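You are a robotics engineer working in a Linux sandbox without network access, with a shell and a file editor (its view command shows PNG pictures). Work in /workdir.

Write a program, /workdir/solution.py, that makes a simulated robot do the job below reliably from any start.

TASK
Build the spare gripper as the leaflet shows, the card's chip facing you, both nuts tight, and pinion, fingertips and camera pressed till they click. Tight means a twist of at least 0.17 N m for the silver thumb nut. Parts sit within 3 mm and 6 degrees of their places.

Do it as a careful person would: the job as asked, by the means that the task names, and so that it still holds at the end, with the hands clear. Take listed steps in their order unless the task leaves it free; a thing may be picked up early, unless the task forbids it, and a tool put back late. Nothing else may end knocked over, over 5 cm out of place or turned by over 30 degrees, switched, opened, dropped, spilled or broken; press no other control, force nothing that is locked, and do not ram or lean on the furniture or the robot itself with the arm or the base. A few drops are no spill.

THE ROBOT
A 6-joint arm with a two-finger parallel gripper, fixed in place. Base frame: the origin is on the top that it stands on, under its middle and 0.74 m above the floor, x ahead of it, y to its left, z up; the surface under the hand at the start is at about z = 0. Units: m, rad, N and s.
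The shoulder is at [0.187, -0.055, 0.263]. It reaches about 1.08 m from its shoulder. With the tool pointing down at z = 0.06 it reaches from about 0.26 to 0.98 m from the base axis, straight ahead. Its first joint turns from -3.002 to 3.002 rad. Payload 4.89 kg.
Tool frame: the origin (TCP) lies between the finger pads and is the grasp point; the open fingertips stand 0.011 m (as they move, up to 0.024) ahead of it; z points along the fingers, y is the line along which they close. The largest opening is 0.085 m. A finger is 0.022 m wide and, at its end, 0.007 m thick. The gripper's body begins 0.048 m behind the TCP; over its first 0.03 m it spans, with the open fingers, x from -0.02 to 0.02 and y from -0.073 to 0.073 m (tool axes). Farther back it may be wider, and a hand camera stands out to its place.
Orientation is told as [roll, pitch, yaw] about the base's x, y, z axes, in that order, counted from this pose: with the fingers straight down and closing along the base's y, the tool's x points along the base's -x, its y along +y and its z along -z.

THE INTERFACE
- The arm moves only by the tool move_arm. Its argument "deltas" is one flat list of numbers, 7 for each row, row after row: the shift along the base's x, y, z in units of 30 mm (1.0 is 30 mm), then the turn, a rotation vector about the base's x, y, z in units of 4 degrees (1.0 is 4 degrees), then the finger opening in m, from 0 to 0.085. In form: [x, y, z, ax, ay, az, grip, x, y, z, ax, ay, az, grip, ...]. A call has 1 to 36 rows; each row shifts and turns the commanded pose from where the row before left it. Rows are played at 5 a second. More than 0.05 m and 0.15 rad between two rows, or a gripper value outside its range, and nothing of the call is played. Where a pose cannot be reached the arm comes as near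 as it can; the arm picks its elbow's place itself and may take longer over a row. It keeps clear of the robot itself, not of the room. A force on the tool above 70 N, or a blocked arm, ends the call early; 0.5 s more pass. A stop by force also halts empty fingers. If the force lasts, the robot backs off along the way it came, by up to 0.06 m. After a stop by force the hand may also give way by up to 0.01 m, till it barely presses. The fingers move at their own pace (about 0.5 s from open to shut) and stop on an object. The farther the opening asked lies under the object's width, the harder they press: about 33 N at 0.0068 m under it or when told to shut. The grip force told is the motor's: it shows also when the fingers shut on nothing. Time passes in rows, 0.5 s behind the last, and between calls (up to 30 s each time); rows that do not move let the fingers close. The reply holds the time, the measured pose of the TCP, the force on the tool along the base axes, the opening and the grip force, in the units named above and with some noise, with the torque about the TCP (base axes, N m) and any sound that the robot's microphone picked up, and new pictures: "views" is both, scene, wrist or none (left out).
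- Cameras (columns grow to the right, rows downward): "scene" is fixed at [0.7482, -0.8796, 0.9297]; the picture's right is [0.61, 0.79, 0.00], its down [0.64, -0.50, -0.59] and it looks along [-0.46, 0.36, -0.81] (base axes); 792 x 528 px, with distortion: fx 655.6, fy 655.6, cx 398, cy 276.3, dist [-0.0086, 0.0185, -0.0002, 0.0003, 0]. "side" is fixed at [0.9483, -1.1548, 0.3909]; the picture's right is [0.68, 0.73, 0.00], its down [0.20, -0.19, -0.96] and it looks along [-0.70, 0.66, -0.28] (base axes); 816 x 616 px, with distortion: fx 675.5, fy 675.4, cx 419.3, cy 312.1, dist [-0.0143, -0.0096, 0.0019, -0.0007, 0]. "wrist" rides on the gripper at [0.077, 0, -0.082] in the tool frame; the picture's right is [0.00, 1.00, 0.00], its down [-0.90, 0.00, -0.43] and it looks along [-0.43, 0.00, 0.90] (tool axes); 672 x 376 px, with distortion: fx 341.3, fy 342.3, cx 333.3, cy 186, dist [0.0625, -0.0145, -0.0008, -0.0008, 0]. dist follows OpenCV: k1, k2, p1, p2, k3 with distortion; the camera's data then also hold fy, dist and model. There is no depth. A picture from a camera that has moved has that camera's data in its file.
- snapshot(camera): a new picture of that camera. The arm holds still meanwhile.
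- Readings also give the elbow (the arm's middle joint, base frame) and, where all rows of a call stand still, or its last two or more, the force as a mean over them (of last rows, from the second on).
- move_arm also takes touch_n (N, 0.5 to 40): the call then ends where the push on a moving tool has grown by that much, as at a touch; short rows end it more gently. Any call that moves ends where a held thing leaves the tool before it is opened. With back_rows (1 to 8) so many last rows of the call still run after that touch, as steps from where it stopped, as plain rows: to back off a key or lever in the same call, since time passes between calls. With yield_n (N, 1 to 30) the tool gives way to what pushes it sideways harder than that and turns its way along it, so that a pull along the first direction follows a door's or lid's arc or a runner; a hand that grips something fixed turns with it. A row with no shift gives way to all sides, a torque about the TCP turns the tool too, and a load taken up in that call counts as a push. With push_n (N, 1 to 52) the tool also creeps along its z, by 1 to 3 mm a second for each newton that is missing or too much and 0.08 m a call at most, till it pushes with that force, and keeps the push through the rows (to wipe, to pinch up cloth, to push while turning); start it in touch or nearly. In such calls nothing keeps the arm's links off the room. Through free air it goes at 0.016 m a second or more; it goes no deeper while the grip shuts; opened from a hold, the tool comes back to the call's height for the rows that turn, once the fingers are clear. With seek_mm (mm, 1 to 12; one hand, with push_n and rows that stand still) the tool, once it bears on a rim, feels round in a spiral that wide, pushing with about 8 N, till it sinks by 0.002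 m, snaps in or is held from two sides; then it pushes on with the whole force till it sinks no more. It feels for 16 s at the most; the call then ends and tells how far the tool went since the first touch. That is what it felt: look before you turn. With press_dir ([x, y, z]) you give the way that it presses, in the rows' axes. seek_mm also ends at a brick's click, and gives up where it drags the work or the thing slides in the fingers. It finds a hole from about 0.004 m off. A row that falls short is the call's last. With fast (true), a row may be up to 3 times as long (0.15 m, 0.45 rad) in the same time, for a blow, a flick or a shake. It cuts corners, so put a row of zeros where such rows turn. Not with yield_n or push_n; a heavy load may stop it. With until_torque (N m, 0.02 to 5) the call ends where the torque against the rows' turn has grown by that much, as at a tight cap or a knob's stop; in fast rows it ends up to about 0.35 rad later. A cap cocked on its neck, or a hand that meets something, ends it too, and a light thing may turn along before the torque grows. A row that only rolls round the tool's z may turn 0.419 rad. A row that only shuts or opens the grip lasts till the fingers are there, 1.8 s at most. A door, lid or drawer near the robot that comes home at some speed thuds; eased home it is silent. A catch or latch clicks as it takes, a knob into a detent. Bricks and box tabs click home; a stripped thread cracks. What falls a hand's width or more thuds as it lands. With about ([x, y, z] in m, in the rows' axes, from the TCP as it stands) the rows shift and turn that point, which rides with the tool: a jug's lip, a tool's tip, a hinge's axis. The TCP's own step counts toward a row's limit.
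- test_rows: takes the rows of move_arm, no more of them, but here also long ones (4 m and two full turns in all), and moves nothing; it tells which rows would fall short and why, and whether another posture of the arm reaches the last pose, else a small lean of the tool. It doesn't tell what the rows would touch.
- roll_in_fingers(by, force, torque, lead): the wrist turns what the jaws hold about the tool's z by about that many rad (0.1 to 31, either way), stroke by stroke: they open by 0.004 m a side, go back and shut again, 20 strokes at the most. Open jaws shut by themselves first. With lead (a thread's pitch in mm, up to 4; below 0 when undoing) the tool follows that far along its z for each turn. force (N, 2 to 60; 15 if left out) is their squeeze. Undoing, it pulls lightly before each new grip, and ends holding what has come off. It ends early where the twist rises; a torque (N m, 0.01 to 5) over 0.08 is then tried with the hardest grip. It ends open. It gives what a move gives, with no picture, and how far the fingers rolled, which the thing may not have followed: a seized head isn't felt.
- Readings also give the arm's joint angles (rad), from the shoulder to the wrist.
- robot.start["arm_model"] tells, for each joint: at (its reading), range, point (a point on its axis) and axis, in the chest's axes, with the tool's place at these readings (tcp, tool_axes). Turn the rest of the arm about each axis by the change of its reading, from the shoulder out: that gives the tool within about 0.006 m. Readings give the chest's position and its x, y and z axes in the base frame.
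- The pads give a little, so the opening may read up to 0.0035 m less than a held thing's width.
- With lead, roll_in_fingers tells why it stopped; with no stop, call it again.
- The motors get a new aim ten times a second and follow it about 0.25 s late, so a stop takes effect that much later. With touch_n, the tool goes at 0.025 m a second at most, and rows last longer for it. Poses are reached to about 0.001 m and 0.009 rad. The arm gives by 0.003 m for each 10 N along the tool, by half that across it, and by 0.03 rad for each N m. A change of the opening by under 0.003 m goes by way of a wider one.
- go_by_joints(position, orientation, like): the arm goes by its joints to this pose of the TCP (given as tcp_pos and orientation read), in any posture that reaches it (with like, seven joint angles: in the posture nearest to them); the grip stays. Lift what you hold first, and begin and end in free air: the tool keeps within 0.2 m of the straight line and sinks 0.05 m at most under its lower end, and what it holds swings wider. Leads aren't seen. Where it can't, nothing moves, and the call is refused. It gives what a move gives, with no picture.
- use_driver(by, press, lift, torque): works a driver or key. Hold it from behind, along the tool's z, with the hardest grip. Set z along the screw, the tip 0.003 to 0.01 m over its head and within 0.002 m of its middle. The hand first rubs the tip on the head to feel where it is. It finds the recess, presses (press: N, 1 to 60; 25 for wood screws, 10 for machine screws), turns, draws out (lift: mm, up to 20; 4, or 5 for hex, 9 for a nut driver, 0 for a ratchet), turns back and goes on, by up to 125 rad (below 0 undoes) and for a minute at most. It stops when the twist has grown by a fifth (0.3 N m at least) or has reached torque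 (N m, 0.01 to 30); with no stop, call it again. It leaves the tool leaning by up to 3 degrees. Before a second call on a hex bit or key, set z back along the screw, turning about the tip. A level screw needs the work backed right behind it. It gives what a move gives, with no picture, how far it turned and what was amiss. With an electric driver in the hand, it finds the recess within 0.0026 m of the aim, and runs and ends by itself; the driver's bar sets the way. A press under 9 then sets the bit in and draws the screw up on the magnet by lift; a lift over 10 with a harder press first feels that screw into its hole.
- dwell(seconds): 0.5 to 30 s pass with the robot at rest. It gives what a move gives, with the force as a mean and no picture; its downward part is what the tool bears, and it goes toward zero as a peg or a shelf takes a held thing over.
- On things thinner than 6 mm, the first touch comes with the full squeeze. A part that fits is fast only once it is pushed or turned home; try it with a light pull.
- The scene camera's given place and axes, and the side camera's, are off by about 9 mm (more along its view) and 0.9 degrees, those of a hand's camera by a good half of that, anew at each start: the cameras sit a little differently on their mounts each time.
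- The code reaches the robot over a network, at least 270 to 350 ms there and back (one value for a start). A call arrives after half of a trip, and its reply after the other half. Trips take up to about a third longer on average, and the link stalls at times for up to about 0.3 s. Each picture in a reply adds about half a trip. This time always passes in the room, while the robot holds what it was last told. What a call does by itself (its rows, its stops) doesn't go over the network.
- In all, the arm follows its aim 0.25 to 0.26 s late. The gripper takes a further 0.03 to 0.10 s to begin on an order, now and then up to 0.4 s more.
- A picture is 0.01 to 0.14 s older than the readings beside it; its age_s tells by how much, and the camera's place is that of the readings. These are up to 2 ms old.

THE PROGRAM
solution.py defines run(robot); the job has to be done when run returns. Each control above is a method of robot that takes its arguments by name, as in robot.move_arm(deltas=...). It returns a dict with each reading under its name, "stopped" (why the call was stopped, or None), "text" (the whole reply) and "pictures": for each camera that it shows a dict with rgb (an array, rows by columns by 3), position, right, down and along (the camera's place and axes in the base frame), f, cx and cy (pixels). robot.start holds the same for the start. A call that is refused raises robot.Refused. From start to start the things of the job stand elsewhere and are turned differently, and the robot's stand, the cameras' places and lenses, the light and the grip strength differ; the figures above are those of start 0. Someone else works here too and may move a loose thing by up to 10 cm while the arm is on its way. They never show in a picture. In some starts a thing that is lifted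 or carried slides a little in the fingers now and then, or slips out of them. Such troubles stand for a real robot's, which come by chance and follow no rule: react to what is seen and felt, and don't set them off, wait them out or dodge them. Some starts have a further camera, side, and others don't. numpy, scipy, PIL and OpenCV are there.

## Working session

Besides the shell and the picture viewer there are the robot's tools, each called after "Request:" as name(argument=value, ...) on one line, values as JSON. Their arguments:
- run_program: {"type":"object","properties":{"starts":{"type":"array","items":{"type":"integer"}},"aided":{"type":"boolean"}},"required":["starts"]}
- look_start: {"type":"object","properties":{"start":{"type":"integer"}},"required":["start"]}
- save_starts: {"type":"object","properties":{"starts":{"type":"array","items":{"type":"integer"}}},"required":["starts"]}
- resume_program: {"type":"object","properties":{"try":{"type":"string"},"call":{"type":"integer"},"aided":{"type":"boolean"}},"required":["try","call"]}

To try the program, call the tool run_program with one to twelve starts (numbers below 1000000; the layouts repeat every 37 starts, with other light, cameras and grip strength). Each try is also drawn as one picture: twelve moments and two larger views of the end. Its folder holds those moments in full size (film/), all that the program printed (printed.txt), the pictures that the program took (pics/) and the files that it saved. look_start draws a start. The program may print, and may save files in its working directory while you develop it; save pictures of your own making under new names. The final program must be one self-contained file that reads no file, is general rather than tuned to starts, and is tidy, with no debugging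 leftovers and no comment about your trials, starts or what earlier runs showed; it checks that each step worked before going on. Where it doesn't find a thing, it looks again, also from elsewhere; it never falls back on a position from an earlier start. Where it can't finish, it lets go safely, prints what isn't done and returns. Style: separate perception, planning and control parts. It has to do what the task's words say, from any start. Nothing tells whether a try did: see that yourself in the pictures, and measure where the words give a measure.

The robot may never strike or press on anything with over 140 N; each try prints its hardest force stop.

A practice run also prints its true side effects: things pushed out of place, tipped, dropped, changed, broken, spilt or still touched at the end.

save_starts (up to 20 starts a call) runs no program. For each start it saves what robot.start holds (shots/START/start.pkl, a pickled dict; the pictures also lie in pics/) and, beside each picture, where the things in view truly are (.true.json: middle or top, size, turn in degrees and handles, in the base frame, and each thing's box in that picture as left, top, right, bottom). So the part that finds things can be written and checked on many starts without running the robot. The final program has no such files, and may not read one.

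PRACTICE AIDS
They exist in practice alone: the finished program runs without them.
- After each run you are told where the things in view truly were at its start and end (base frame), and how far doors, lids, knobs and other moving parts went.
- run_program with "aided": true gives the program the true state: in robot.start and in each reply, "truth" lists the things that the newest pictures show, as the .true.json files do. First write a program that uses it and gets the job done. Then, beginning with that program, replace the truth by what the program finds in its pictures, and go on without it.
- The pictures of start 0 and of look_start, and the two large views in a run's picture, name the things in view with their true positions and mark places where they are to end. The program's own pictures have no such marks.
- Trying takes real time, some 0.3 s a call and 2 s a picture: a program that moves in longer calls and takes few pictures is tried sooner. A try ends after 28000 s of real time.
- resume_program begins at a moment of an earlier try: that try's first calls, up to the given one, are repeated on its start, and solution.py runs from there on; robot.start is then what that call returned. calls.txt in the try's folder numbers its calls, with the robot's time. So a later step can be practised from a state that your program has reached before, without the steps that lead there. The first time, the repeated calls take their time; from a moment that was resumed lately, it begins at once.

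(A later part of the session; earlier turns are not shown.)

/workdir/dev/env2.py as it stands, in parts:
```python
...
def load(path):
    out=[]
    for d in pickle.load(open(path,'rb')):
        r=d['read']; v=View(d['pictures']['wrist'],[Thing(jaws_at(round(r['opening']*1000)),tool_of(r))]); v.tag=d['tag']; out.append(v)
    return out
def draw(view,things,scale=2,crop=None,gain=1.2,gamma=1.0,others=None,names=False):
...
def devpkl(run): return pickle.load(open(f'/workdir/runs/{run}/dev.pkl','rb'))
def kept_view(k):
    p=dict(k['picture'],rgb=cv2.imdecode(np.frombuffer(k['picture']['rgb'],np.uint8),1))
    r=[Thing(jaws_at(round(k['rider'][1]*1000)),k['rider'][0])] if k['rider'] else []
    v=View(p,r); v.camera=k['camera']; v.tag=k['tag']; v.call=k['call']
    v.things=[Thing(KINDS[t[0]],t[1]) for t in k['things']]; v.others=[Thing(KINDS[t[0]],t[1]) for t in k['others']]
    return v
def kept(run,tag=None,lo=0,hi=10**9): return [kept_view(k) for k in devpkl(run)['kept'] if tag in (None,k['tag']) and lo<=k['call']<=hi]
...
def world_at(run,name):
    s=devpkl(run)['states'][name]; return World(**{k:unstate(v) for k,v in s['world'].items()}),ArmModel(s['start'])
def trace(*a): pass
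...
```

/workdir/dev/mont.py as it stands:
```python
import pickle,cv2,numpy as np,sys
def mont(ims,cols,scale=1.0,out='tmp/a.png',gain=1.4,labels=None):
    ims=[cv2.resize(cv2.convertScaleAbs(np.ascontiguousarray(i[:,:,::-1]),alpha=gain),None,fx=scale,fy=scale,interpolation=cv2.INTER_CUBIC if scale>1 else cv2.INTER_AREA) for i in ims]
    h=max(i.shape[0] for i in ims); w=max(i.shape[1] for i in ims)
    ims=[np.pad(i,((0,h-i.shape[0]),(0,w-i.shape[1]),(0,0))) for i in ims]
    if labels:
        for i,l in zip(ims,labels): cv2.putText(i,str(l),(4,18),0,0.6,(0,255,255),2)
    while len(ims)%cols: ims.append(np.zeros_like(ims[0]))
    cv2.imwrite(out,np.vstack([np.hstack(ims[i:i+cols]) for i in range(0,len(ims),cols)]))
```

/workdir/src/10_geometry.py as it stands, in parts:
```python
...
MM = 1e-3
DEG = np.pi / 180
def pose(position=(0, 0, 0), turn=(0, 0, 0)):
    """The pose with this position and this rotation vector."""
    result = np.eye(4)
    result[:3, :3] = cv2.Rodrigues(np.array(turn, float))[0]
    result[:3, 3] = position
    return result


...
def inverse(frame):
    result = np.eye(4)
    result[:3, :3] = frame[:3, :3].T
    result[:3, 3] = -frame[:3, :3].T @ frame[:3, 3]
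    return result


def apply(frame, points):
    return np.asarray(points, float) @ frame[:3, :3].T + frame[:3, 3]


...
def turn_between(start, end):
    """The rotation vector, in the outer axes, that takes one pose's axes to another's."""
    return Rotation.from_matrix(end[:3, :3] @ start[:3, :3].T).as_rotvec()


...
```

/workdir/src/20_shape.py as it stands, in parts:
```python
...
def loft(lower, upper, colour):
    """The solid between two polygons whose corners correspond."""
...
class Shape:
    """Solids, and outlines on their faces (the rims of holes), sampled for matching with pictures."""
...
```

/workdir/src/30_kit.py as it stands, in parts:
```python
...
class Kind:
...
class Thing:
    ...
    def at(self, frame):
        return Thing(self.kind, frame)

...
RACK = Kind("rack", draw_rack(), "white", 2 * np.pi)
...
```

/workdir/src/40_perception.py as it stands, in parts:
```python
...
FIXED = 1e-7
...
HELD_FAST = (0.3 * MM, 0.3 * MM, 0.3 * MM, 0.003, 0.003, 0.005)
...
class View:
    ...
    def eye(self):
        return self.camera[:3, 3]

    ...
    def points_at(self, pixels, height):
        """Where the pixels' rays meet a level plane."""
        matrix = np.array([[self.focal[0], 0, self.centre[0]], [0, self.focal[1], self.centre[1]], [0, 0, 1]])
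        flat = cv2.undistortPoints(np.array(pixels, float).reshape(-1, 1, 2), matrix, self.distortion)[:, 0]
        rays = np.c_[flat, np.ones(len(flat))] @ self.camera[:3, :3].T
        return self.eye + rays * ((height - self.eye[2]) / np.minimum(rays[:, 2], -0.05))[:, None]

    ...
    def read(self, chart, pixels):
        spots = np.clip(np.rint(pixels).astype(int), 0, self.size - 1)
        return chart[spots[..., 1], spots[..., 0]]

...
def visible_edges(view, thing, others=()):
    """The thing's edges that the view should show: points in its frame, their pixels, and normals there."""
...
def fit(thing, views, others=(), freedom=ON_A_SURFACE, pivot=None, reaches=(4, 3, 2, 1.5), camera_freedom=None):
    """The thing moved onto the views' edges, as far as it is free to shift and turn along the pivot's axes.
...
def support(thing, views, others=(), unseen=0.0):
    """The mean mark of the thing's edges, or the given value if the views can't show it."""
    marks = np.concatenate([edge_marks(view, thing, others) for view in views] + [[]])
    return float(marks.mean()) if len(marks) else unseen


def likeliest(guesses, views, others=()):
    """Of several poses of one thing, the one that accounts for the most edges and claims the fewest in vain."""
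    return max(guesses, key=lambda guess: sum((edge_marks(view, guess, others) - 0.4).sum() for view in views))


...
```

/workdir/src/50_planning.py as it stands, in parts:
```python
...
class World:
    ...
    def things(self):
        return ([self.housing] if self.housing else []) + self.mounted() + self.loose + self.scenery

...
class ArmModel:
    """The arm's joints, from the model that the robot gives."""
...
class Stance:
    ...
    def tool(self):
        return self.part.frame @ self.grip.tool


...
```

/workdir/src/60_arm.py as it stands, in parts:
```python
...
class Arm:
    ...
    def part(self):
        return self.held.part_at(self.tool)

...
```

View /workdir/tmp/a.png

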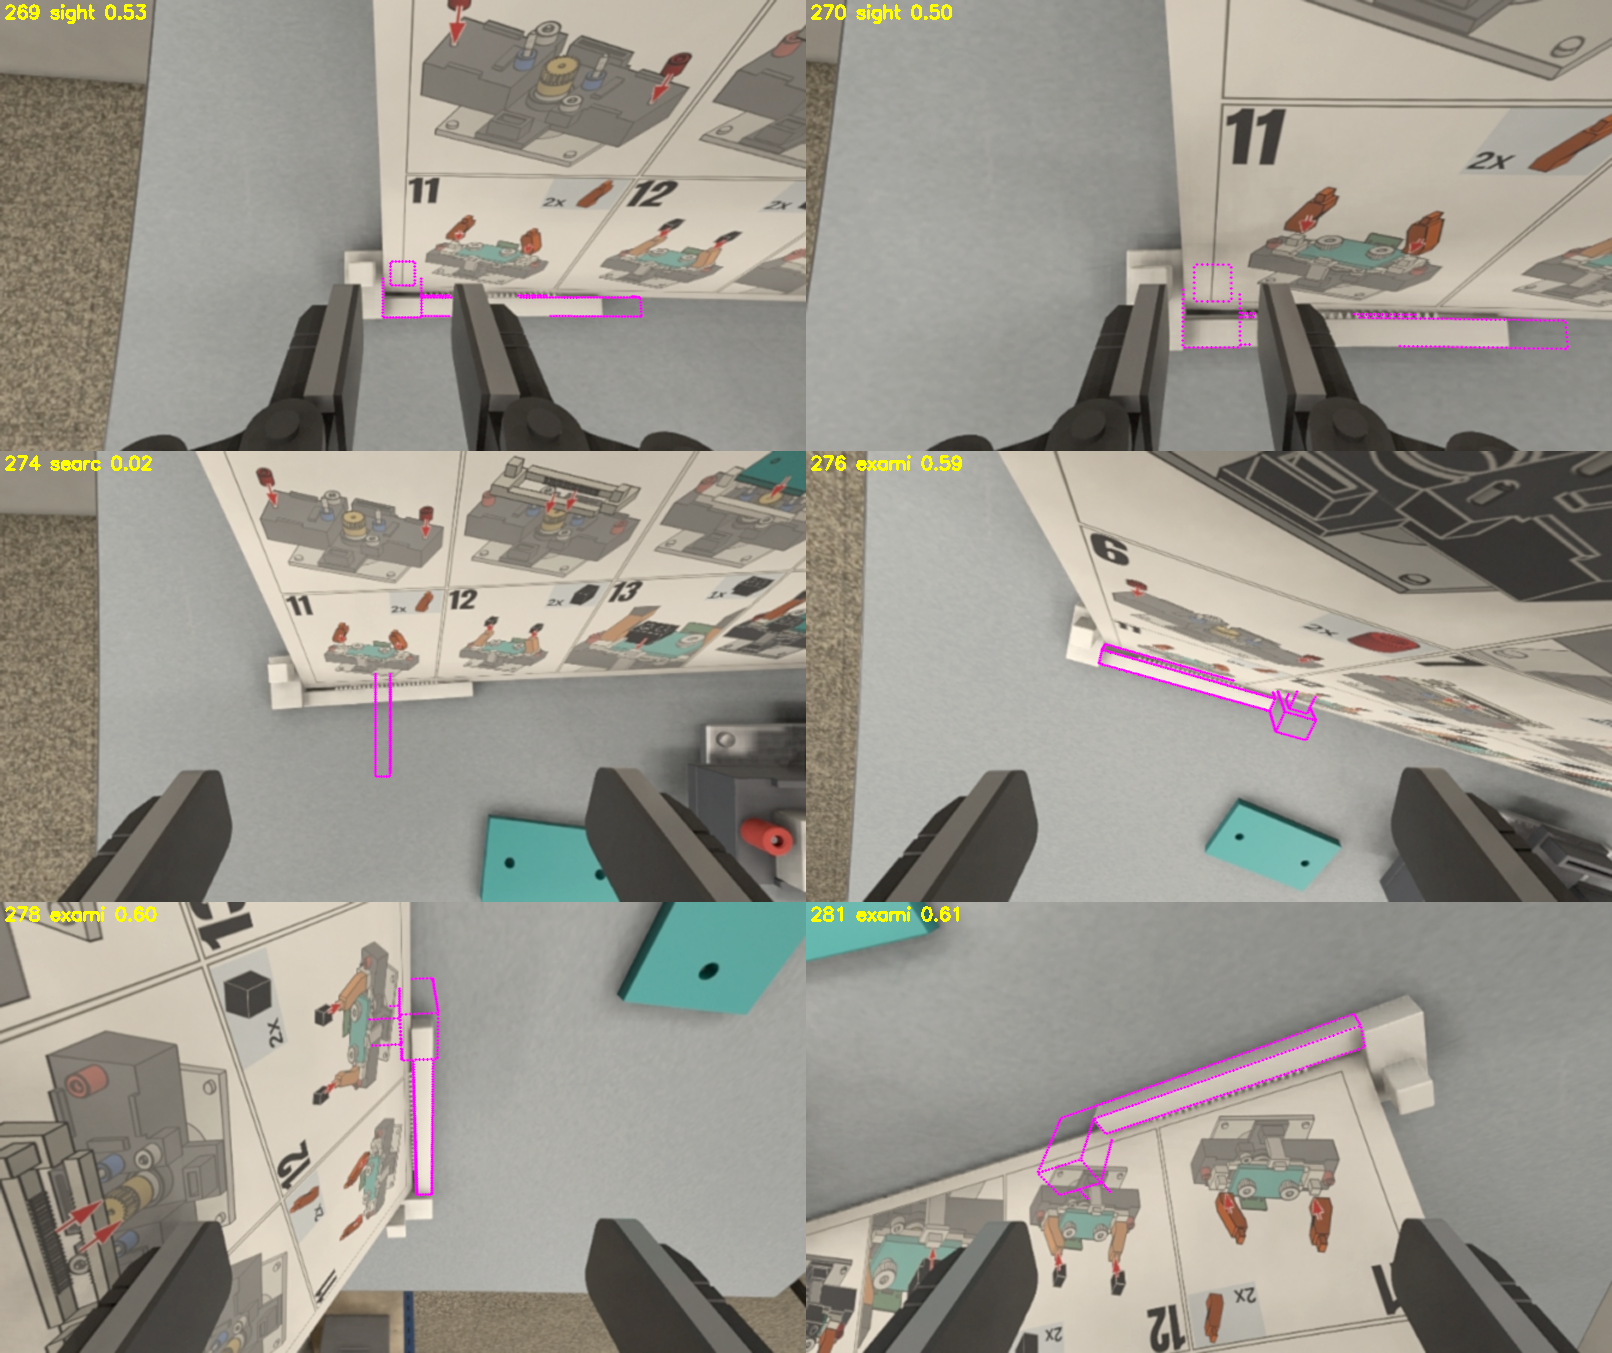

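```bash
cd /workdir && export OMP_NUM_THREADS=1 OPENBLAS_NUM_THREADS=1 && cat > tmp/i3.py <<'EOF'
exec(open('dev/env2.py').read())
vs=kept('021_start7','survey'); w,m=world_at('021_start7','motor')
ims=[draw(v,w.scenery+[t for t in w.loose if t.kind is RACK],1.2,gain=1.0,others=[]) for v in (vs[0],vs[1],vs[6])]
vs=kept('021_start29','housing')
ims+=[draw(v,v.things,1.2,gain=1.2,others=[]) for v in vs[:3]]
mont(ims,2,1.0,out='/workdir/tmp/a.png',gain=1.0)
for run in sorted(glob.glob('runs/02[01]_*')):
    run=run[5:]; v=kept(run,'housing')[0]; c=inverse(v.told)@v.camera
    print(run,c[:3,3]*1000,turn_between(np.eye(4),c)*1000, open(f'runs/{run}/trace.txt').readline()[:60])
EOF
python3 tmp/i3.py
```

```text
020_start11 [  4.4   4.  -13.9] [ 0.4  7.1 -4.1]   12 housing [270.2 -489.4 -0.00] -0.03 [0.76 0.80 0.75 0.76
020_start3 [-4.  -1.5 -0.3] [-7.1 -4.6 -5.7]   12 housing [269.5 -490.3 0.00] -3.07 [0.77 0.80 0.79 0.81 
020_start5 [ 1.5 -1.7 -2.1] [  0.3 -10.3  11.7]   12 housing [270.4 -490.2 0.00] 1.78 [0.74 0.81 0.76 0.81 0
020_start6 [0.8 1.3 6.4] [1.8 4.3 3.4]   12 housing [270.5 -490.2 0.00] -5.12 [0.77 0.78 0.74 0.79 
021_start12 [ 4.   0.8 -4.5] [ 4.9 -5.9 -1.4]   12 housing [270.1 -490.3 -0.00] 2.54 [0.78 0.81 0.76 0.79 
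021_start14 [-2.1  0.9 -0.4] [-3.7  2.   0.2]   12 housing [269.9 -490.6 -0.00] -0.17 [0.83 0.81 0.80 0.80
021_start17 [-2.8  5.4 -0.5] [  4.3   8.3 -12.7]   12 housing [269.6 -490.0 -0.00] -0.28 [0.77 0.80 0.76 0.79
021_start18 [-3.1 -1.3 -7.7] [-5.7 -4.5 -8.6]   12 housing [270.0 -489.6 -0.00] -9.66 [0.74 0.74 0.70 0.75
021_start29 [ 4.  -2.1 10.9] [  2.4 -13.    9.3]   12 housing [270.5 -489.7 0.00] -34.58 [0.79 0.75 0.75 0.78
021_start7 [-1.7  1.  18.4] [4.  0.5 5.8]   12 housing [269.1 -490.3 0.00] -2.95 [0.78 0.81 0.77 0.80 
```

View /workdir/tmp/a.png

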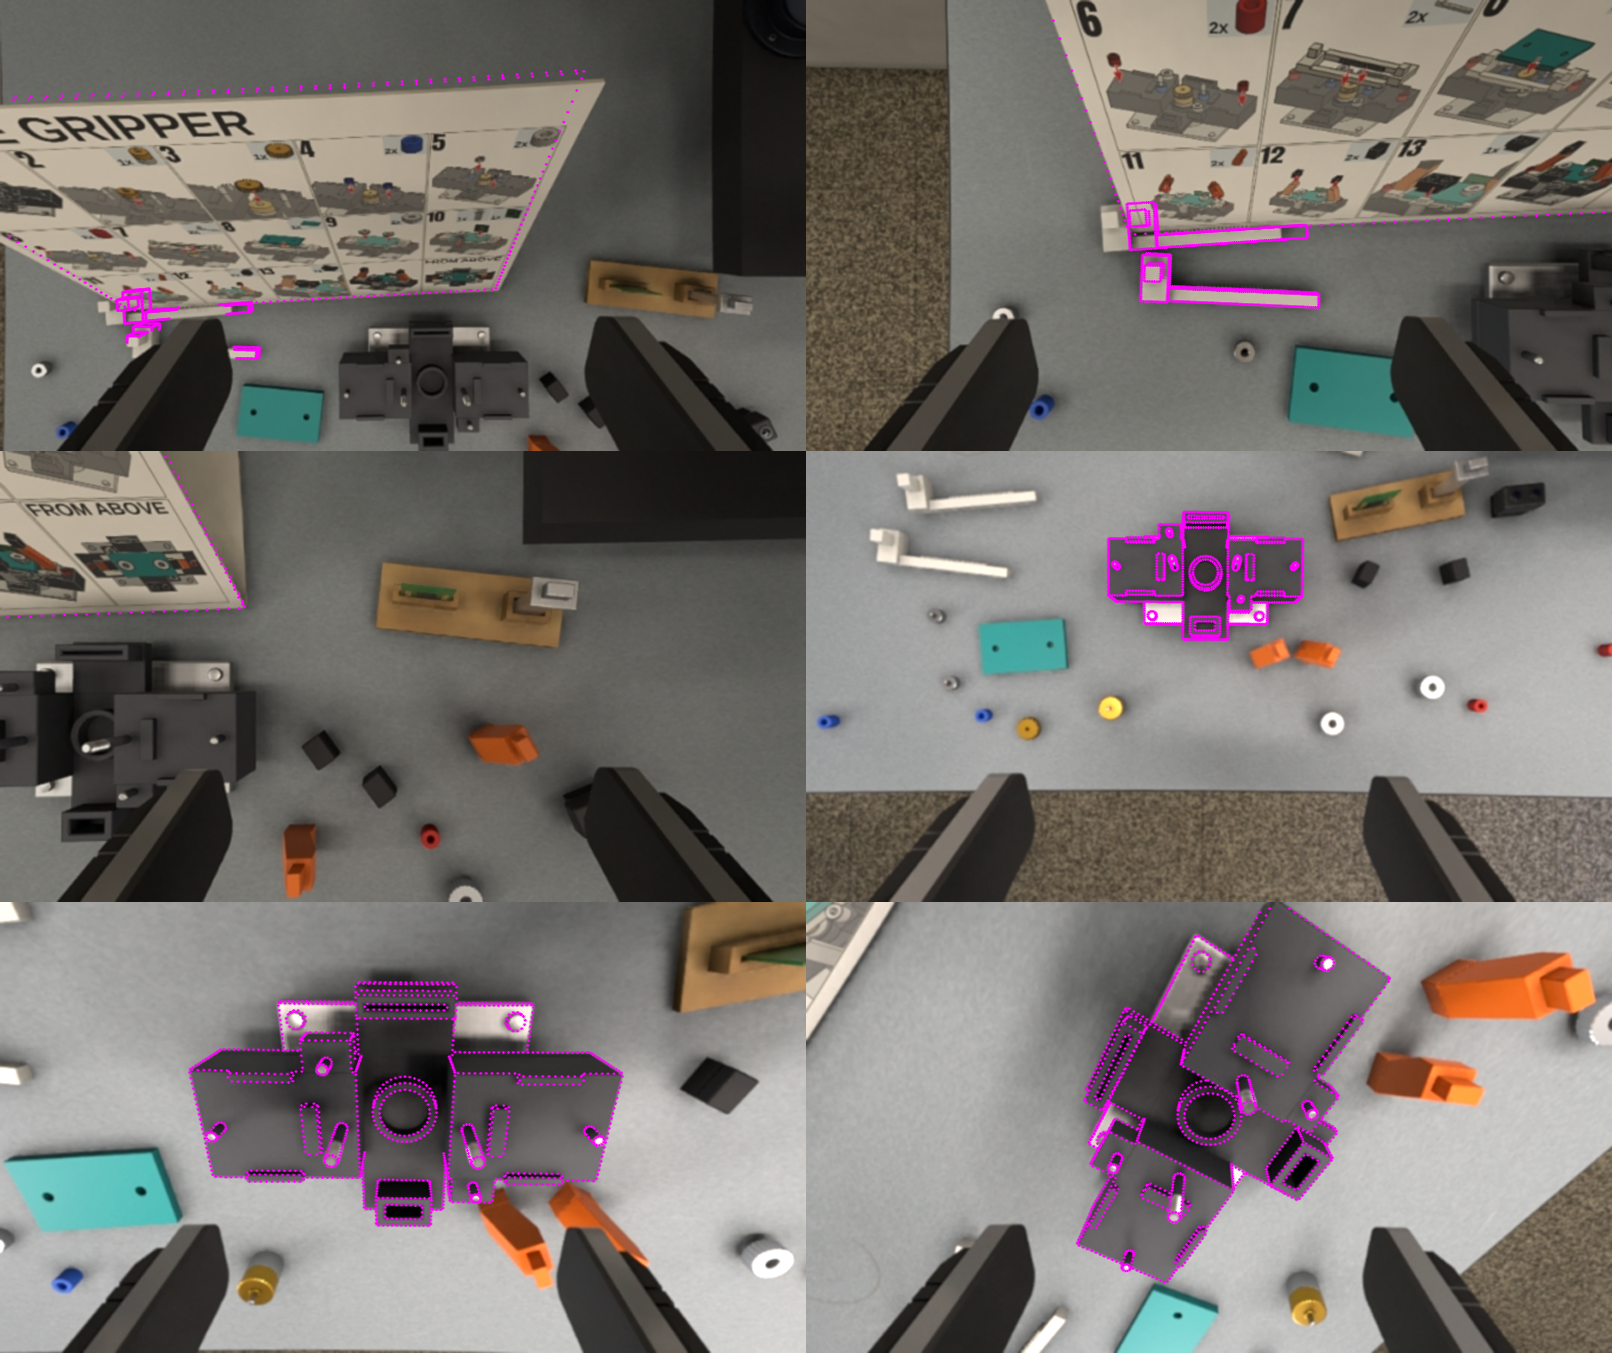

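```bash
cd /workdir && export OMP_NUM_THREADS=1 OPENBLAS_NUM_THREADS=1 && cat > tmp/i4.py <<'EOF'
exec(open('dev/env2.py').read())
for run in sorted(glob.glob('runs/02[01]_*')):
    run=run[5:]; d=devpkl(run); R=dict(d['replies'])
    for k in d['kept']:
        if k['tag']!='hold' or k['things'][0][0] not in('bracket','card','finger'): continue
        v=kept_view(k); part=v.things[0]; tool=k['rider'][0]
        z={'bracket':0.0613,'card':0.04,'finger':0.05}[part.kind.name]
        pivot=tool.copy(); pivot[:3,3]=apply(part.frame,(0,0,z))
        out=[]
        for fr in ((0.5*MM,0.3*MM,0.5*MM,0.005,0.1,0.005),):
            g=[fit(part.at(pivot@pose(turn=(0,s*DEG,0))@inverse(pivot)@part.frame),[v],(),fr,pivot,(3,2,1.5)) for s in (0,-3,3,-6,6)]
            b=likeliest(g,[v])
            out.append(f"{support(b,[v]):.2f} foot{(inverse(tool)[:3,:3]@(b.frame-part.frame)[:3,3])*1000} sw{(turn_between(part.frame,b.frame)@tool[:3,1])/DEG:.1f}")
        st=fit(part,[v],(),HELD_FAST,pivot,(3,2,1.5))
        print(run,k['call'],part.kind.name,f"{support(part,[v]):.2f} {support(st,[v]):.2f} ->",*out)
EOF
timeout 500 python3 tmp/i4.py
```

```text
020_start11 362 bracket 0.79 0.86 -> 0.85 foot[-0.5 -0.1  0.3] sw-0.2
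020_start11 364 bracket 0.68 0.86 -> 0.87 foot[-0.2  0.5 -0.1] sw-0.2
020_start11 368 bracket 0.74 0.94 -> 0.94 foot[-0.2  0.3 -0.3] sw-0.2
020_start11 384 card 0.58 0.78 -> 0.79 foot[0.5 0.4 0.3] sw0.3
020_start11 386 card 0.67 0.73 -> 0.74 foot[1.3 0.5 0.6] sw2.1
020_start11 389 card 0.76 0.87 -> 0.90 foot[2.2 0.4 0.2] sw3.4
020_start11 410 finger 0.58 0.79 -> 0.79 foot[ 0.2  0.4 -0.1] sw0.4
020_start11 412 finger 0.57 0.73 -> 0.74 foot[0.5 0.3 0. ] sw0.6
020_start11 414 finger 0.66 0.76 -> 0.77 foot[0.1 0.1 0.1] sw0.5
020_start11 430 finger 0.83 0.90 -> 0.91 foot[-0.1 -0.3  0.3] sw0.4
020_start11 433 finger 0.54 0.74 -> 0.88 foot[0.1 0.6 2.4] sw-0.4
020_start11 433 finger 0.43 0.94 -> 0.95 foot[-0.1  0.8  0.1] sw0.0
020_start11 435 finger 0.31 0.95 -> 0.95 foot[-0.2  0.8  0. ] sw0.1
020_start11 441 finger 0.65 0.88 -> 0.86 foot[ 0.   0.3 -0.1] sw-0.1
020_start3 367 bracket 0.53 0.90 -> 0.91 foot[ 0.4 -1.  -0.6] sw0.1
020_start3 369 bracket 0.44 0.71 -> 0.67 foot[-5.3 -0.5 -0.4] sw-4.1
020_start3 375 bracket 0.54 0.88 -> 0.88 foot[-1. -1. -0.] sw-0.8
020_start3 393 card 0.80 0.83 -> 0.84 foot[-0.1 -0.1  0.2] sw-0.1
020_start3 395 card 0.89 0.90 -> 0.91 foot[-0.1  0.   0.1] sw0.1
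020_start3 398 card 0.85 0.90 -> 0.92 foot[ 0.4 -0.2 -0.1] sw0.2
020_start3 414 finger 0.46 0.82 -> 0.83 foot[-0.1 -1.2 -0.2] sw-0.2
020_start3 416 finger 0.65 0.75 -> 0.74 foot[-0.1 -0.4 -0.4] sw-0.1
020_start3 419 finger 0.55 0.80 -> 0.80 foot[-0.1 -0.6 -0.4] sw-0.2
020_start3 439 finger 0.69 0.84 -> 0.88 foot[ 0.   0.4 -1.1] sw-0.7
020_start3 441 finger 0.60 0.88 -> 0.89 foot[-0.3 -0.2 -1. ] sw-0.4
020_start3 447 finger 0.53 0.84 -> 0.85 foot[-0.4 -0.5 -0.7] sw-0.2
020_start5 363 bracket 0.61 0.71 -> 0.82 foot[-2.2 -0.  -0.3] sw-1.5
020_start5 365 bracket 0.66 0.74 -> 0.84 foot[-1.8 -0.1 -0.7] sw-1.4
020_start5 369 bracket 0.64 0.65 -> 0.78 foot[-2.2  0.4  0. ] sw-2.1
020_start5 385 card 0.71 0.87 -> 0.91 foot[-1.1  0.2 -0.2] sw-1.7
020_start5 387 card 0.73 0.85 -> 0.94 foot[-1.   0.1 -0.3] sw-1.7
020_start5 390 card 0.76 0.83 -> 0.88 foot[-1.1 -0.1  0.1] sw-1.7
020_start5 406 finger 0.68 0.81 -> 0.81 foot[ 0.3  0.4 -0.1] sw-0.2
020_start5 408 finger 0.56 0.74 -> 0.74 foot[ 0.3  0.6 -1.1] sw-0.5
020_start5 414 finger 0.61 0.73 -> 0.75 foot[ 0.2  0.9 -0.1] sw0.3
020_start5 432 finger 0.65 0.88 -> 0.88 foot[ 0.7 -0.3 -0.8] sw-0.6
020_start5 434 finger 0.77 0.84 -> 0.87 foot[ 0.6  0.2 -1. ] sw-0.6
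020_start5 440 finger 0.60 0.83 -> 0.87 foot[ 0.5  0.5 -1. ] sw-0.6
020_start6 373 bracket 0.60 0.62 -> 0.74 foot[1.3 0.  0.3] sw0.5
020_start6 375 bracket 0.61 0.67 -> 0.80 foot[0.8 0.1 0.8] sw-0.2
020_start6 378 bracket 0.45 0.74 -> 0.84 foot[1.1 0.5 0.8] sw-0.0
020_start6 399 card 0.61 0.89 -> 0.89 foot[0.2 0.4 0.4] sw-0.2
020_start6 401 card 0.57 0.76 -> 0.76 foot[ 0.5 -0.   0.6] sw0.9
020_start6 407 card 0.78 0.85 -> 0.86 foot[ 0.5 -0.3 -0.1] sw0.7
020_start6 432 finger 0.67 0.72 -> 0.77 foot[ 0.1  0.3 -1. ] sw-1.0
020_start6 434 finger 0.62 0.72 -> 0.73 foot[0.1 0.4 0.3] sw0.1
020_start6 440 finger 0.60 0.74 -> 0.77 foot[ 0.5  0.5 -0.9] sw-1.0
020_start6 463 finger 0.82 0.89 -> 0.90 foot[-0.   0.1  0.7] sw0.5
020_start6 465 finger 0.67 0.82 -> 0.85 foot[ 0.5 -0.3  0.7] sw0.4
020_start6 468 finger 0.50 0.83 -> 0.83 foot[0.8 0.3 0.1] sw0.2
021_start12 328 bracket 0.70 0.77 -> 0.82 foot[-1.1  0.1 -0.1] sw-1.2
021_start12 330 bracket 0.74 0.78 -> 0.80 foot[-0.7  0.1 -0.2] sw-0.7
021_start12 333 bracket 0.73 0.77 -> 0.79 foot[-0.7  0.1 -0.4] sw-0.7
021_start12 350 card 0.39 0.61 -> 0.61 foot[ 0.5 -0.6  0.2] sw0.6
021_start12 352 card 0.59 0.80 -> 0.83 foot[ 1.  -0.2 -0. ] sw0.8
021_start12 358 card 0.57 0.88 -> 0.91 foot[ 1.  -0.5  0.1] sw0.8
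021_start12 378 finger 0.68 0.76 -> 0.76 foot[ 0.2  0.2 -0.1] sw-0.1
021_start12 380 finger 0.73 0.79 -> 0.81 foot[0.3 0.1 0.1] sw0.4
021_start12 382 finger 0.74 0.80 -> 0.80 foot[ 0.2  0.1 -0.7] sw-0.2
021_start12 403 finger 0.76 0.83 -> 0.86 foot[-0.1 -0.1 -1. ] sw-0.6
021_start12 406 finger 0.60 0.85 -> 0.86 foot[-0.5  0.3 -1. ] sw-0.4
021_start12 410 finger 0.62 0.84 -> 0.86 foot[-0.3  0.1 -1.1] sw-0.5
021_start14 360 bracket 0.52 0.65 -> 0.68 foot[-1.   0.   0.9] sw-0.1
021_start14 362 bracket 0.53 0.60 -> 0.77 foot[-4.7 -0.1 -0.8] sw-3.6
021_start14 366 bracket 0.55 0.67 -> 0.76 foot[-4.7 -0.1 -0.6] sw-3.6
021_start17 476 bracket 0.79 0.87 -> 0.90 foot[-0.4  0.   1. ] sw0.4
021_start18 403 bracket 0.65 0.70 -> 0.72 foot[-0.4 -0.1 -0.7] sw-0.6
021_start18 405 bracket 0.63 0.67 -> 0.68 foot[-0.4  0.3 -0.5] sw-0.6
021_start18 411 bracket 0.61 0.61 -> 0.68 foot[-0.5 -0.  -0.6] sw-0.7
021_start18 429 card 0.63 0.73 -> 0.74 foot[-0.5 -0.3  0.5] sw-0.8
021_start18 431 card 0.67 0.85 -> 0.86 foot[-0.8 -0.3  0.5] sw-1.0
021_start18 437 card 0.61 0.63 -> 0.66 foot[-1.1 -0.1  0.3] sw-1.4
021_start18 449 finger 0.46 0.68 -> 0.70 foot[ 0.2  0.6 -0.5] sw-0.4
021_start18 451 finger 0.41 0.71 -> 0.69 foot[-0.1  1.1 -0.6] sw-0.4
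021_start18 454 finger 0.54 0.73 -> 0.76 foot[ 0.1  0.7 -0.7] sw-0.4
021_start18 469 finger 0.72 0.81 -> 0.81 foot[ 0.3  0.  -0.8] sw0.3
021_start18 472 finger 0.54 0.79 -> 0.82 foot[ 0.5  0.5 -0.8] sw-0.4
021_start18 475 finger 0.56 0.77 -> 0.81 foot[ 0.6  0.3 -0.6] sw-0.4
```

```bash
cd /workdir && export OMP_NUM_THREADS=1 OPENBLAS_NUM_THREADS=1 && cat > tmp/i5.py <<'EOF'
exec(open('dev/env2.py').read())
sets=[]
for run in ('021_start7','021_start12','021_start14','021_start17','020_start3','020_start5'):
    vs=kept(run,'survey'); w,m=world_at(run,'motor'); vs=[v for v in vs if len(visible_edges(v,w.scenery[0])[0])>20]
    sets.append((vs,w.scenery[0]))
def mk(W,H,B,T=2.4,z0=0):
    n=np.array([H,B])/np.hypot(H,B)*T
    profile=[(0,z0),(-B,H),(-B-n[0],H-n[1]),(-T*np.hypot(H,B)/H,z0)]
    return Kind('leaflet',Shape([loft(*([(x,y,z) for x,z in profile] for y in (-W/2,W/2)),'paper')],spacing=8.0),'paper',2*np.pi)
def score(p):
    k=mk(*p); return [support(fit(Thing(k,t.frame),vs,reaches=(6,4,3,2)),vs) for vs,t in sets]
for p in [(420,250,160),(420,255,150),(420,257,148),(420,252,157),(420,260,150),(420,255,155),(424,260,155),(420,245,165),(416,255,150)]:
    s=score(p); print(p,np.round(s,2).tolist(),round(np.mean(s),3))
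EOF
timeout 500 python3 tmp/i5.py
```

```text
(420, 250, 160) [0.44, 0.57, 0.6, 0.72, 0.61, 0.59] 0.588
(420, 255, 150) [0.48, 0.5, 0.66, 0.63, 0.53, 0.53] 0.557
(420, 257, 148) [0.4, 0.51, 0.55, 0.51, 0.5, 0.59] 0.511
(420, 252, 157) [0.51, 0.51, 0.55, 0.68, 0.64, 0.55] 0.575
(420, 260, 150) [0.51, 0.51, 0.56, 0.53, 0.52, 0.61] 0.541
(420, 255, 155) [0.53, 0.53, 0.5, 0.69, 0.6, 0.56] 0.567
(424, 260, 155) [0.42, 0.58, 0.59, 0.66, 0.66, 0.56] 0.577
(420, 245, 165) [0.41, 0.57, 0.59, 0.72, 0.59, 0.58] 0.575
(416, 255, 150) [0.52, 0.48, 0.58, 0.67, 0.53, 0.57] 0.557
```

```bash
cd /workdir && export OMP_NUM_THREADS=1 OPENBLAS_NUM_THREADS=1 && cat > tmp/i5.py <<'EOF'
exec(open('dev/env2.py').read())
ims=[]
for run in ('021_start7','021_start12','021_start14','021_start17','020_start3','020_start5'):
    vs=kept(run,'survey'); w,m=world_at(run,'motor'); t=w.scenery[0]
    g=[fit(t.at(t.frame@pose((0,dy,0),(0,a*DEG,0))),vs,(),(0.01,0.01,FIXED,FIXED,0.1,0.05),t.frame,(6,4,3,2)) for a in (-2,0,2,4) for dy in (-0.005,0,0.005)]
    b=likeliest(g,vs); print(run,round(support(t,vs),2),round(support(b,vs),2),(inverse(t.frame)@b.frame)[:3,3]*1000,turn_between(t.frame,b.frame)/DEG)
    ims.append(draw(vs[0],[b],1.2,gain=1.0,others=[]))
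mont(ims,2,1.0,out='/workdir/tmp/a.png',gain=1.0)
EOF
timeout 500 python3 tmp/i5.py
```

```text
021_start7 0.43 0.61 [-0.4 -3.2 -0. ] [-0.1  1.5 -0.1]
021_start12 0.56 0.64 [ 0.2 -8.2  0. ] [-0.2 -0.4 -0.1]
021_start14 0.6 0.68 [-0.1 -4.6  0. ] [0.4 2.2 0. ]
021_start17 0.71 0.75 [0.2 1.1 0. ] [ 1.5  3.6 -0. ]
020_start3 0.61 0.64 [-0.3  0.2 -0. ] [0.1 0.8 0.1]
020_start5 0.58 0.65 [-0.1 -3.6 -0. ] [ 0.5  2.1 -0. ]
```

View /workdir/tmp/a.png

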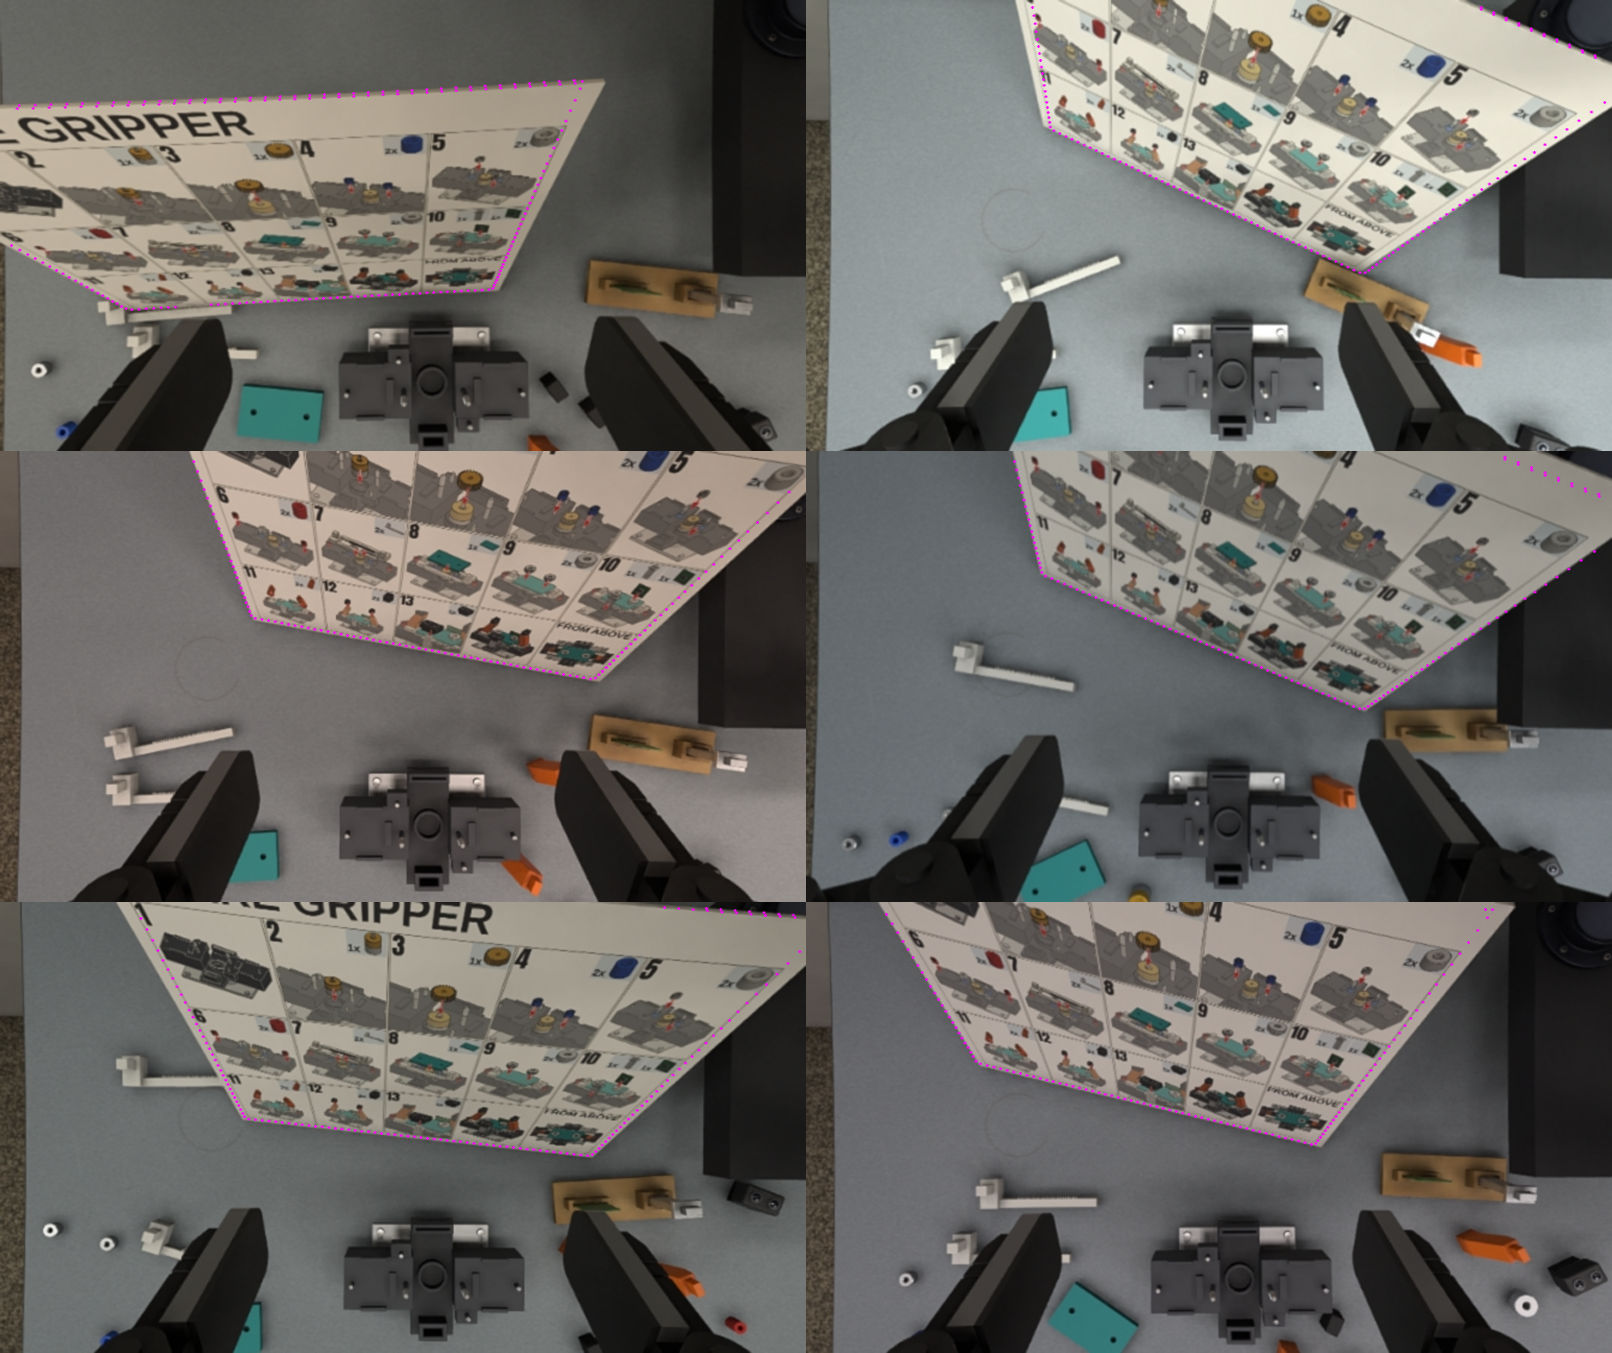

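```bash
cd /workdir && export OMP_NUM_THREADS=1 OPENBLAS_NUM_THREADS=1 && cat > tmp/i5.py <<'EOF'
exec(open('dev/env2.py').read())
sets=[]
for run in ('021_start7','021_start12','021_start14','021_start17','020_start3','020_start5'):
    vs=kept(run,'survey'); w,m=world_at(run,'motor'); vs=[v for v in vs if len(visible_edges(v,w.scenery[0])[0])>20]
    sets.append((vs,w.scenery[0]))
def mk(W,L,A,T=2.4,z0=0):
    H,B=L*np.cos(A*DEG),L*np.sin(A*DEG)
    n=np.array([H,B])/np.hypot(H,B)*T
    profile=[(0,z0),(-B,H),(-B-n[0],H-n[1]),(-T*np.hypot(H,B)/H,z0)]
    return Kind('leaflet',Shape([loft(*([(x,y,z) for x,z in profile] for y in (-W/2,W/2)),'paper')],spacing=8.0),'paper',2*np.pi)
def score(p):
    k=mk(*p); return [support(fit(Thing(k,t.frame),vs,reaches=(6,4,3,2)),vs) for vs,t in sets]
from scipy.optimize import minimize
best=[]
for p in itertools.product((426,430,434),(300,310,320),(30,32,34)):
    s=score(p); best.append((round(np.mean(s),3),p,np.round(s,2).tolist()))
for b in sorted(best)[::-1][:8]: print(b)
EOF
timeout 550 python3 tmp/i5.py
```

```text
(np.float64(0.627), (426, 320, 30), [0.44, 0.6, 0.68, 0.66, 0.7, 0.68])
(np.float64(0.618), (426, 300, 30), [0.57, 0.51, 0.68, 0.61, 0.65, 0.68])
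(np.float64(0.615), (426, 310, 30), [0.44, 0.55, 0.68, 0.66, 0.7, 0.68])
(np.float64(0.579), (426, 320, 32), [0.42, 0.59, 0.6, 0.71, 0.58, 0.57])
(np.float64(0.579), (426, 300, 32), [0.41, 0.6, 0.6, 0.7, 0.59, 0.57])
(np.float64(0.573), (426, 310, 32), [0.42, 0.56, 0.6, 0.72, 0.57, 0.57])
(np.float64(0.57), (426, 320, 34), [0.38, 0.61, 0.57, 0.71, 0.56, 0.58])
(np.float64(0.564), (426, 310, 34), [0.37, 0.58, 0.56, 0.73, 0.55, 0.58])
```

```bash
cd /workdir && export OMP_NUM_THREADS=1 OPENBLAS_NUM_THREADS=1 && cat > tmp/i6.py <<'EOF'
exec(open('dev/env2.py').read())
vs=kept('021_start7','survey'); w,m=world_at('021_start7','motor'); t=w.scenery[0]; L=inverse(t.frame)
def ray(v,p): a=apply(L,v.eye); return a,apply(L,v.points_at(np.array(p)/1.2,0.0)[0])-a
for v,p in ((vs[0],(499,290)),(vs[6],(245,608-451)),(vs[1],(1136-806,229))):
    a,d=ray(v,p); print((a+d)*1000)
for y in (0.210,0.213,0.216):
  for p in ((604,81),(545,200)):
    a,d=ray(vs[0],p); s=(y-a[1])/d[1]; print(y,(a+s*d)*1000)
  a,d=ray(vs[1],(1052-806,0)); s=(-y+0.003-a[1])/d[1]; print('   left',(a+s*d)*1000)
EOF
timeout 550 python3 tmp/i6.py
```

```text
[  1.6 214.8  -0. ]
[  0.2 210.8  -0. ]
[  -3.6 -204.7   -0. ]
0.21 [-147.8  210.   271.3]
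0.21 [-93.5 210.  180.9]
   left [ -96.5 -207.   153.9]
0.213 [-149.6  213.   265.3]
0.213 [-93.8 213.  172.4]
   left [-101.3 -210.   145. ]
0.216 [-151.5  216.   259.4]
0.216 [-94.1 216.  163.8]
   left [-106.1 -213.   136.2]
```

```bash
cd /workdir && export OMP_NUM_THREADS=1 OPENBLAS_NUM_THREADS=1 && python3 - <<'EOF'
s=open('tmp/i5.py').read()
s=s.replace("support(fit(Thing(k,t.frame),vs,reaches=(6,4,3,2)),vs)","max(support(fit(Thing(k,t.frame@pose((0,dy,0))),vs,reaches=(6,4,3,2)),vs) for dy in (-0.004,0,0.004))")
s=s.replace("itertools.product((426,430,434),(300,310,320),(30,32,34))","itertools.product((417,420,423),(297,301),(28,29,30))")
open('tmp/i5.py','w').write(s)
EOF
timeout 550 python3 tmp/i5.py
```

```text
(np.float64(0.614), (417, 301, 30), [0.6, 0.53, 0.66, 0.61, 0.63, 0.65])
(np.float64(0.612), (417, 297, 30), [0.46, 0.72, 0.66, 0.62, 0.58, 0.64])
(np.float64(0.607), (423, 301, 30), [0.63, 0.57, 0.55, 0.69, 0.62, 0.58])
(np.float64(0.598), (423, 301, 29), [0.46, 0.54, 0.67, 0.71, 0.58, 0.63])
(np.float64(0.596), (420, 301, 29), [0.5, 0.55, 0.58, 0.74, 0.61, 0.59])
(np.float64(0.591), (423, 297, 29), [0.47, 0.55, 0.67, 0.68, 0.55, 0.62])
(np.float64(0.591), (420, 301, 30), [0.54, 0.56, 0.6, 0.64, 0.58, 0.62])
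(np.float64(0.589), (420, 297, 29), [0.51, 0.54, 0.58, 0.73, 0.58, 0.58])
```

```bash
cd /workdir && export OMP_NUM_THREADS=1 OPENBLAS_NUM_THREADS=1 && cat > tmp/i7.py <<'EOF'
exec(open('dev/env2.py').read())
for s in range(40):
    st=pickle.load(open(f'shots/{s}/start.pkl','rb')); m=ArmModel(st)
    print(s,np.array(st['tcp_pos'])*1000,m.points[2:,0]*1000,m.points[0]*1000,m.rest/DEG) if s<4 or m.points[2:,0].min()<-0.05 else None
st=pickle.load(open(f'shots/0/start.pkl','rb')); print(st['text'][:1500]); print(st.keys())
EOF
timeout 550 python3 tmp/i7.py; grep -rn "fall short" runs/0*/printed.txt | head -5 | cut -c1-400
```

```text
0 [ -32.4 -549.5  339.4] [  41.7 -108.9    7.6  -32.2] [ 60.1   0.  262.9] [-113.5    8.4   96.6  105.1   90.  -113.4]
1 [ 420.7 -253.   376.7] [ 25.2 259.3 360.4 420.9] [ 60.2   0.  262.9] [-52.8  -9.1 108.5  99.4  90.  -52.7]
2 [  26.3 -525.8  316.8] [ 54.5 -62.5  58.1  26.5] [ 60.1   0.  263.1] [-108.4    5.3  103.7  109.    90.  -108.4]
3 [ 190.6 -605.6  359.8] [ 66.4  64.3 191.3 190.7] [ 60.1  -0.2 263. ] [-90.3  16.3  83.9 100.2  90.  -90.3]
12 [  25.  -556.4  290.7] [ 43.  -66.2  54.9  24.8] [ 59.9   0.1 263.1] [-107.5   10.6  101.6  112.2   90.  -107.5]
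20 [  42.6 -543.7  295.2] [ 49.  -51.7  70.3  42.6] [ 59.9   0.1 263.1] [-106.1    8.6  103.2  111.8   90.  -106. ]
22 [ -26.2 -519.4  320.9] [  50.9 -101.3   14.6  -26.3] [ 59.8   0.1 263.2] [-114.1    5.   103.3  108.3   90.  -114.1]
38 [  -2.5 -560.3  358.5] [ 44.4 -87.5  31.8  -2.7] [ 60.    0.  263.2] [-110.1    8.7   93.4  102.2   90.  -110.1]
time: 0.0
tcp_pos: [-0.0324, -0.5495, 0.3394]
orientation: [0.0, 0.0, 0.0]
force: [-1.0, -0.3, 0.2]
moment: [-0.01, 0.0, 0.02]
opening: 0.0851
finger_force: 0.1
joint angles: [-1.979, 0.147, 0.0, 1.688, 1.834, 1.571, -1.979]
elbow: [0.0426, -0.0616, 0.6842]
chest position: [0.0001, -0.0, 0.2629]
chest axes: [[1.0, 0.0, 0.0], [0.0, 1.0, 0.0], [0.0, 0.0, 1.0]]
dict_keys(['stopped', 'text', 'time', 'tcp_pos', 'orientation', 'force', 'moment', 'opening', 'finger_force', 'joint angles', 'elbow', 'chest position', 'chest axes', 'pictures', 'arm_model'])
runs/010_start1/printed.txt:2:{'stopped': None, 'text': 'would fall short: row 1 (row 1: joint 3 at its end (1 is at the shoulder); short by 0.462 m and 0.0 rad; no clear posture reaches the last pose from here)', 'would fall short': 'row 1 (row 1: joint 3 at its end (1 is at the shoulder); short by 0.462 m and 0.0 rad; no clear posture reaches the last pose from here)'}
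runs/010_start1/printed.txt:3:{'stopped': None, 'text': "would fall short: row 1 (row 1: the arm would meet the robot's body; short by 0.154 m and 0.0 rad; no clear posture reaches the last pose from here)", 'would fall short': "row 1 (row 1: the arm would meet the robot's body; short by 0.154 m and 0.0 rad; no clear posture reaches the last pose from here)"}
runs/010_start1/printed.txt:4:{'stopped': None, 'text': 'would fall short: row 2 (row 2: joint 6 at its end (1 is at the shoulder); short by 0.002 m and 1.641 rad; another posture of the arm reaches the last pose)', 'would fall short': 'row 2 (row 2: joint 6 at its end (1 is at the shoulder); short by 0.002 m and 1.641 rad; another posture of the arm reaches the last pose)'}
runs/010_start1/printed.txt:6:{'stopped': None, 'text': "would fall short: row 1 (row 1: the arm would meet the robot's body; short by 0.106 m and 0.0 rad; no clear posture reaches the last pose from here)", 'would fall short': "row 1 (row 1: the arm would meet the robot's body; short by 0.106 m and 0.0 rad; no clear posture reaches the last pose from here)"}
```

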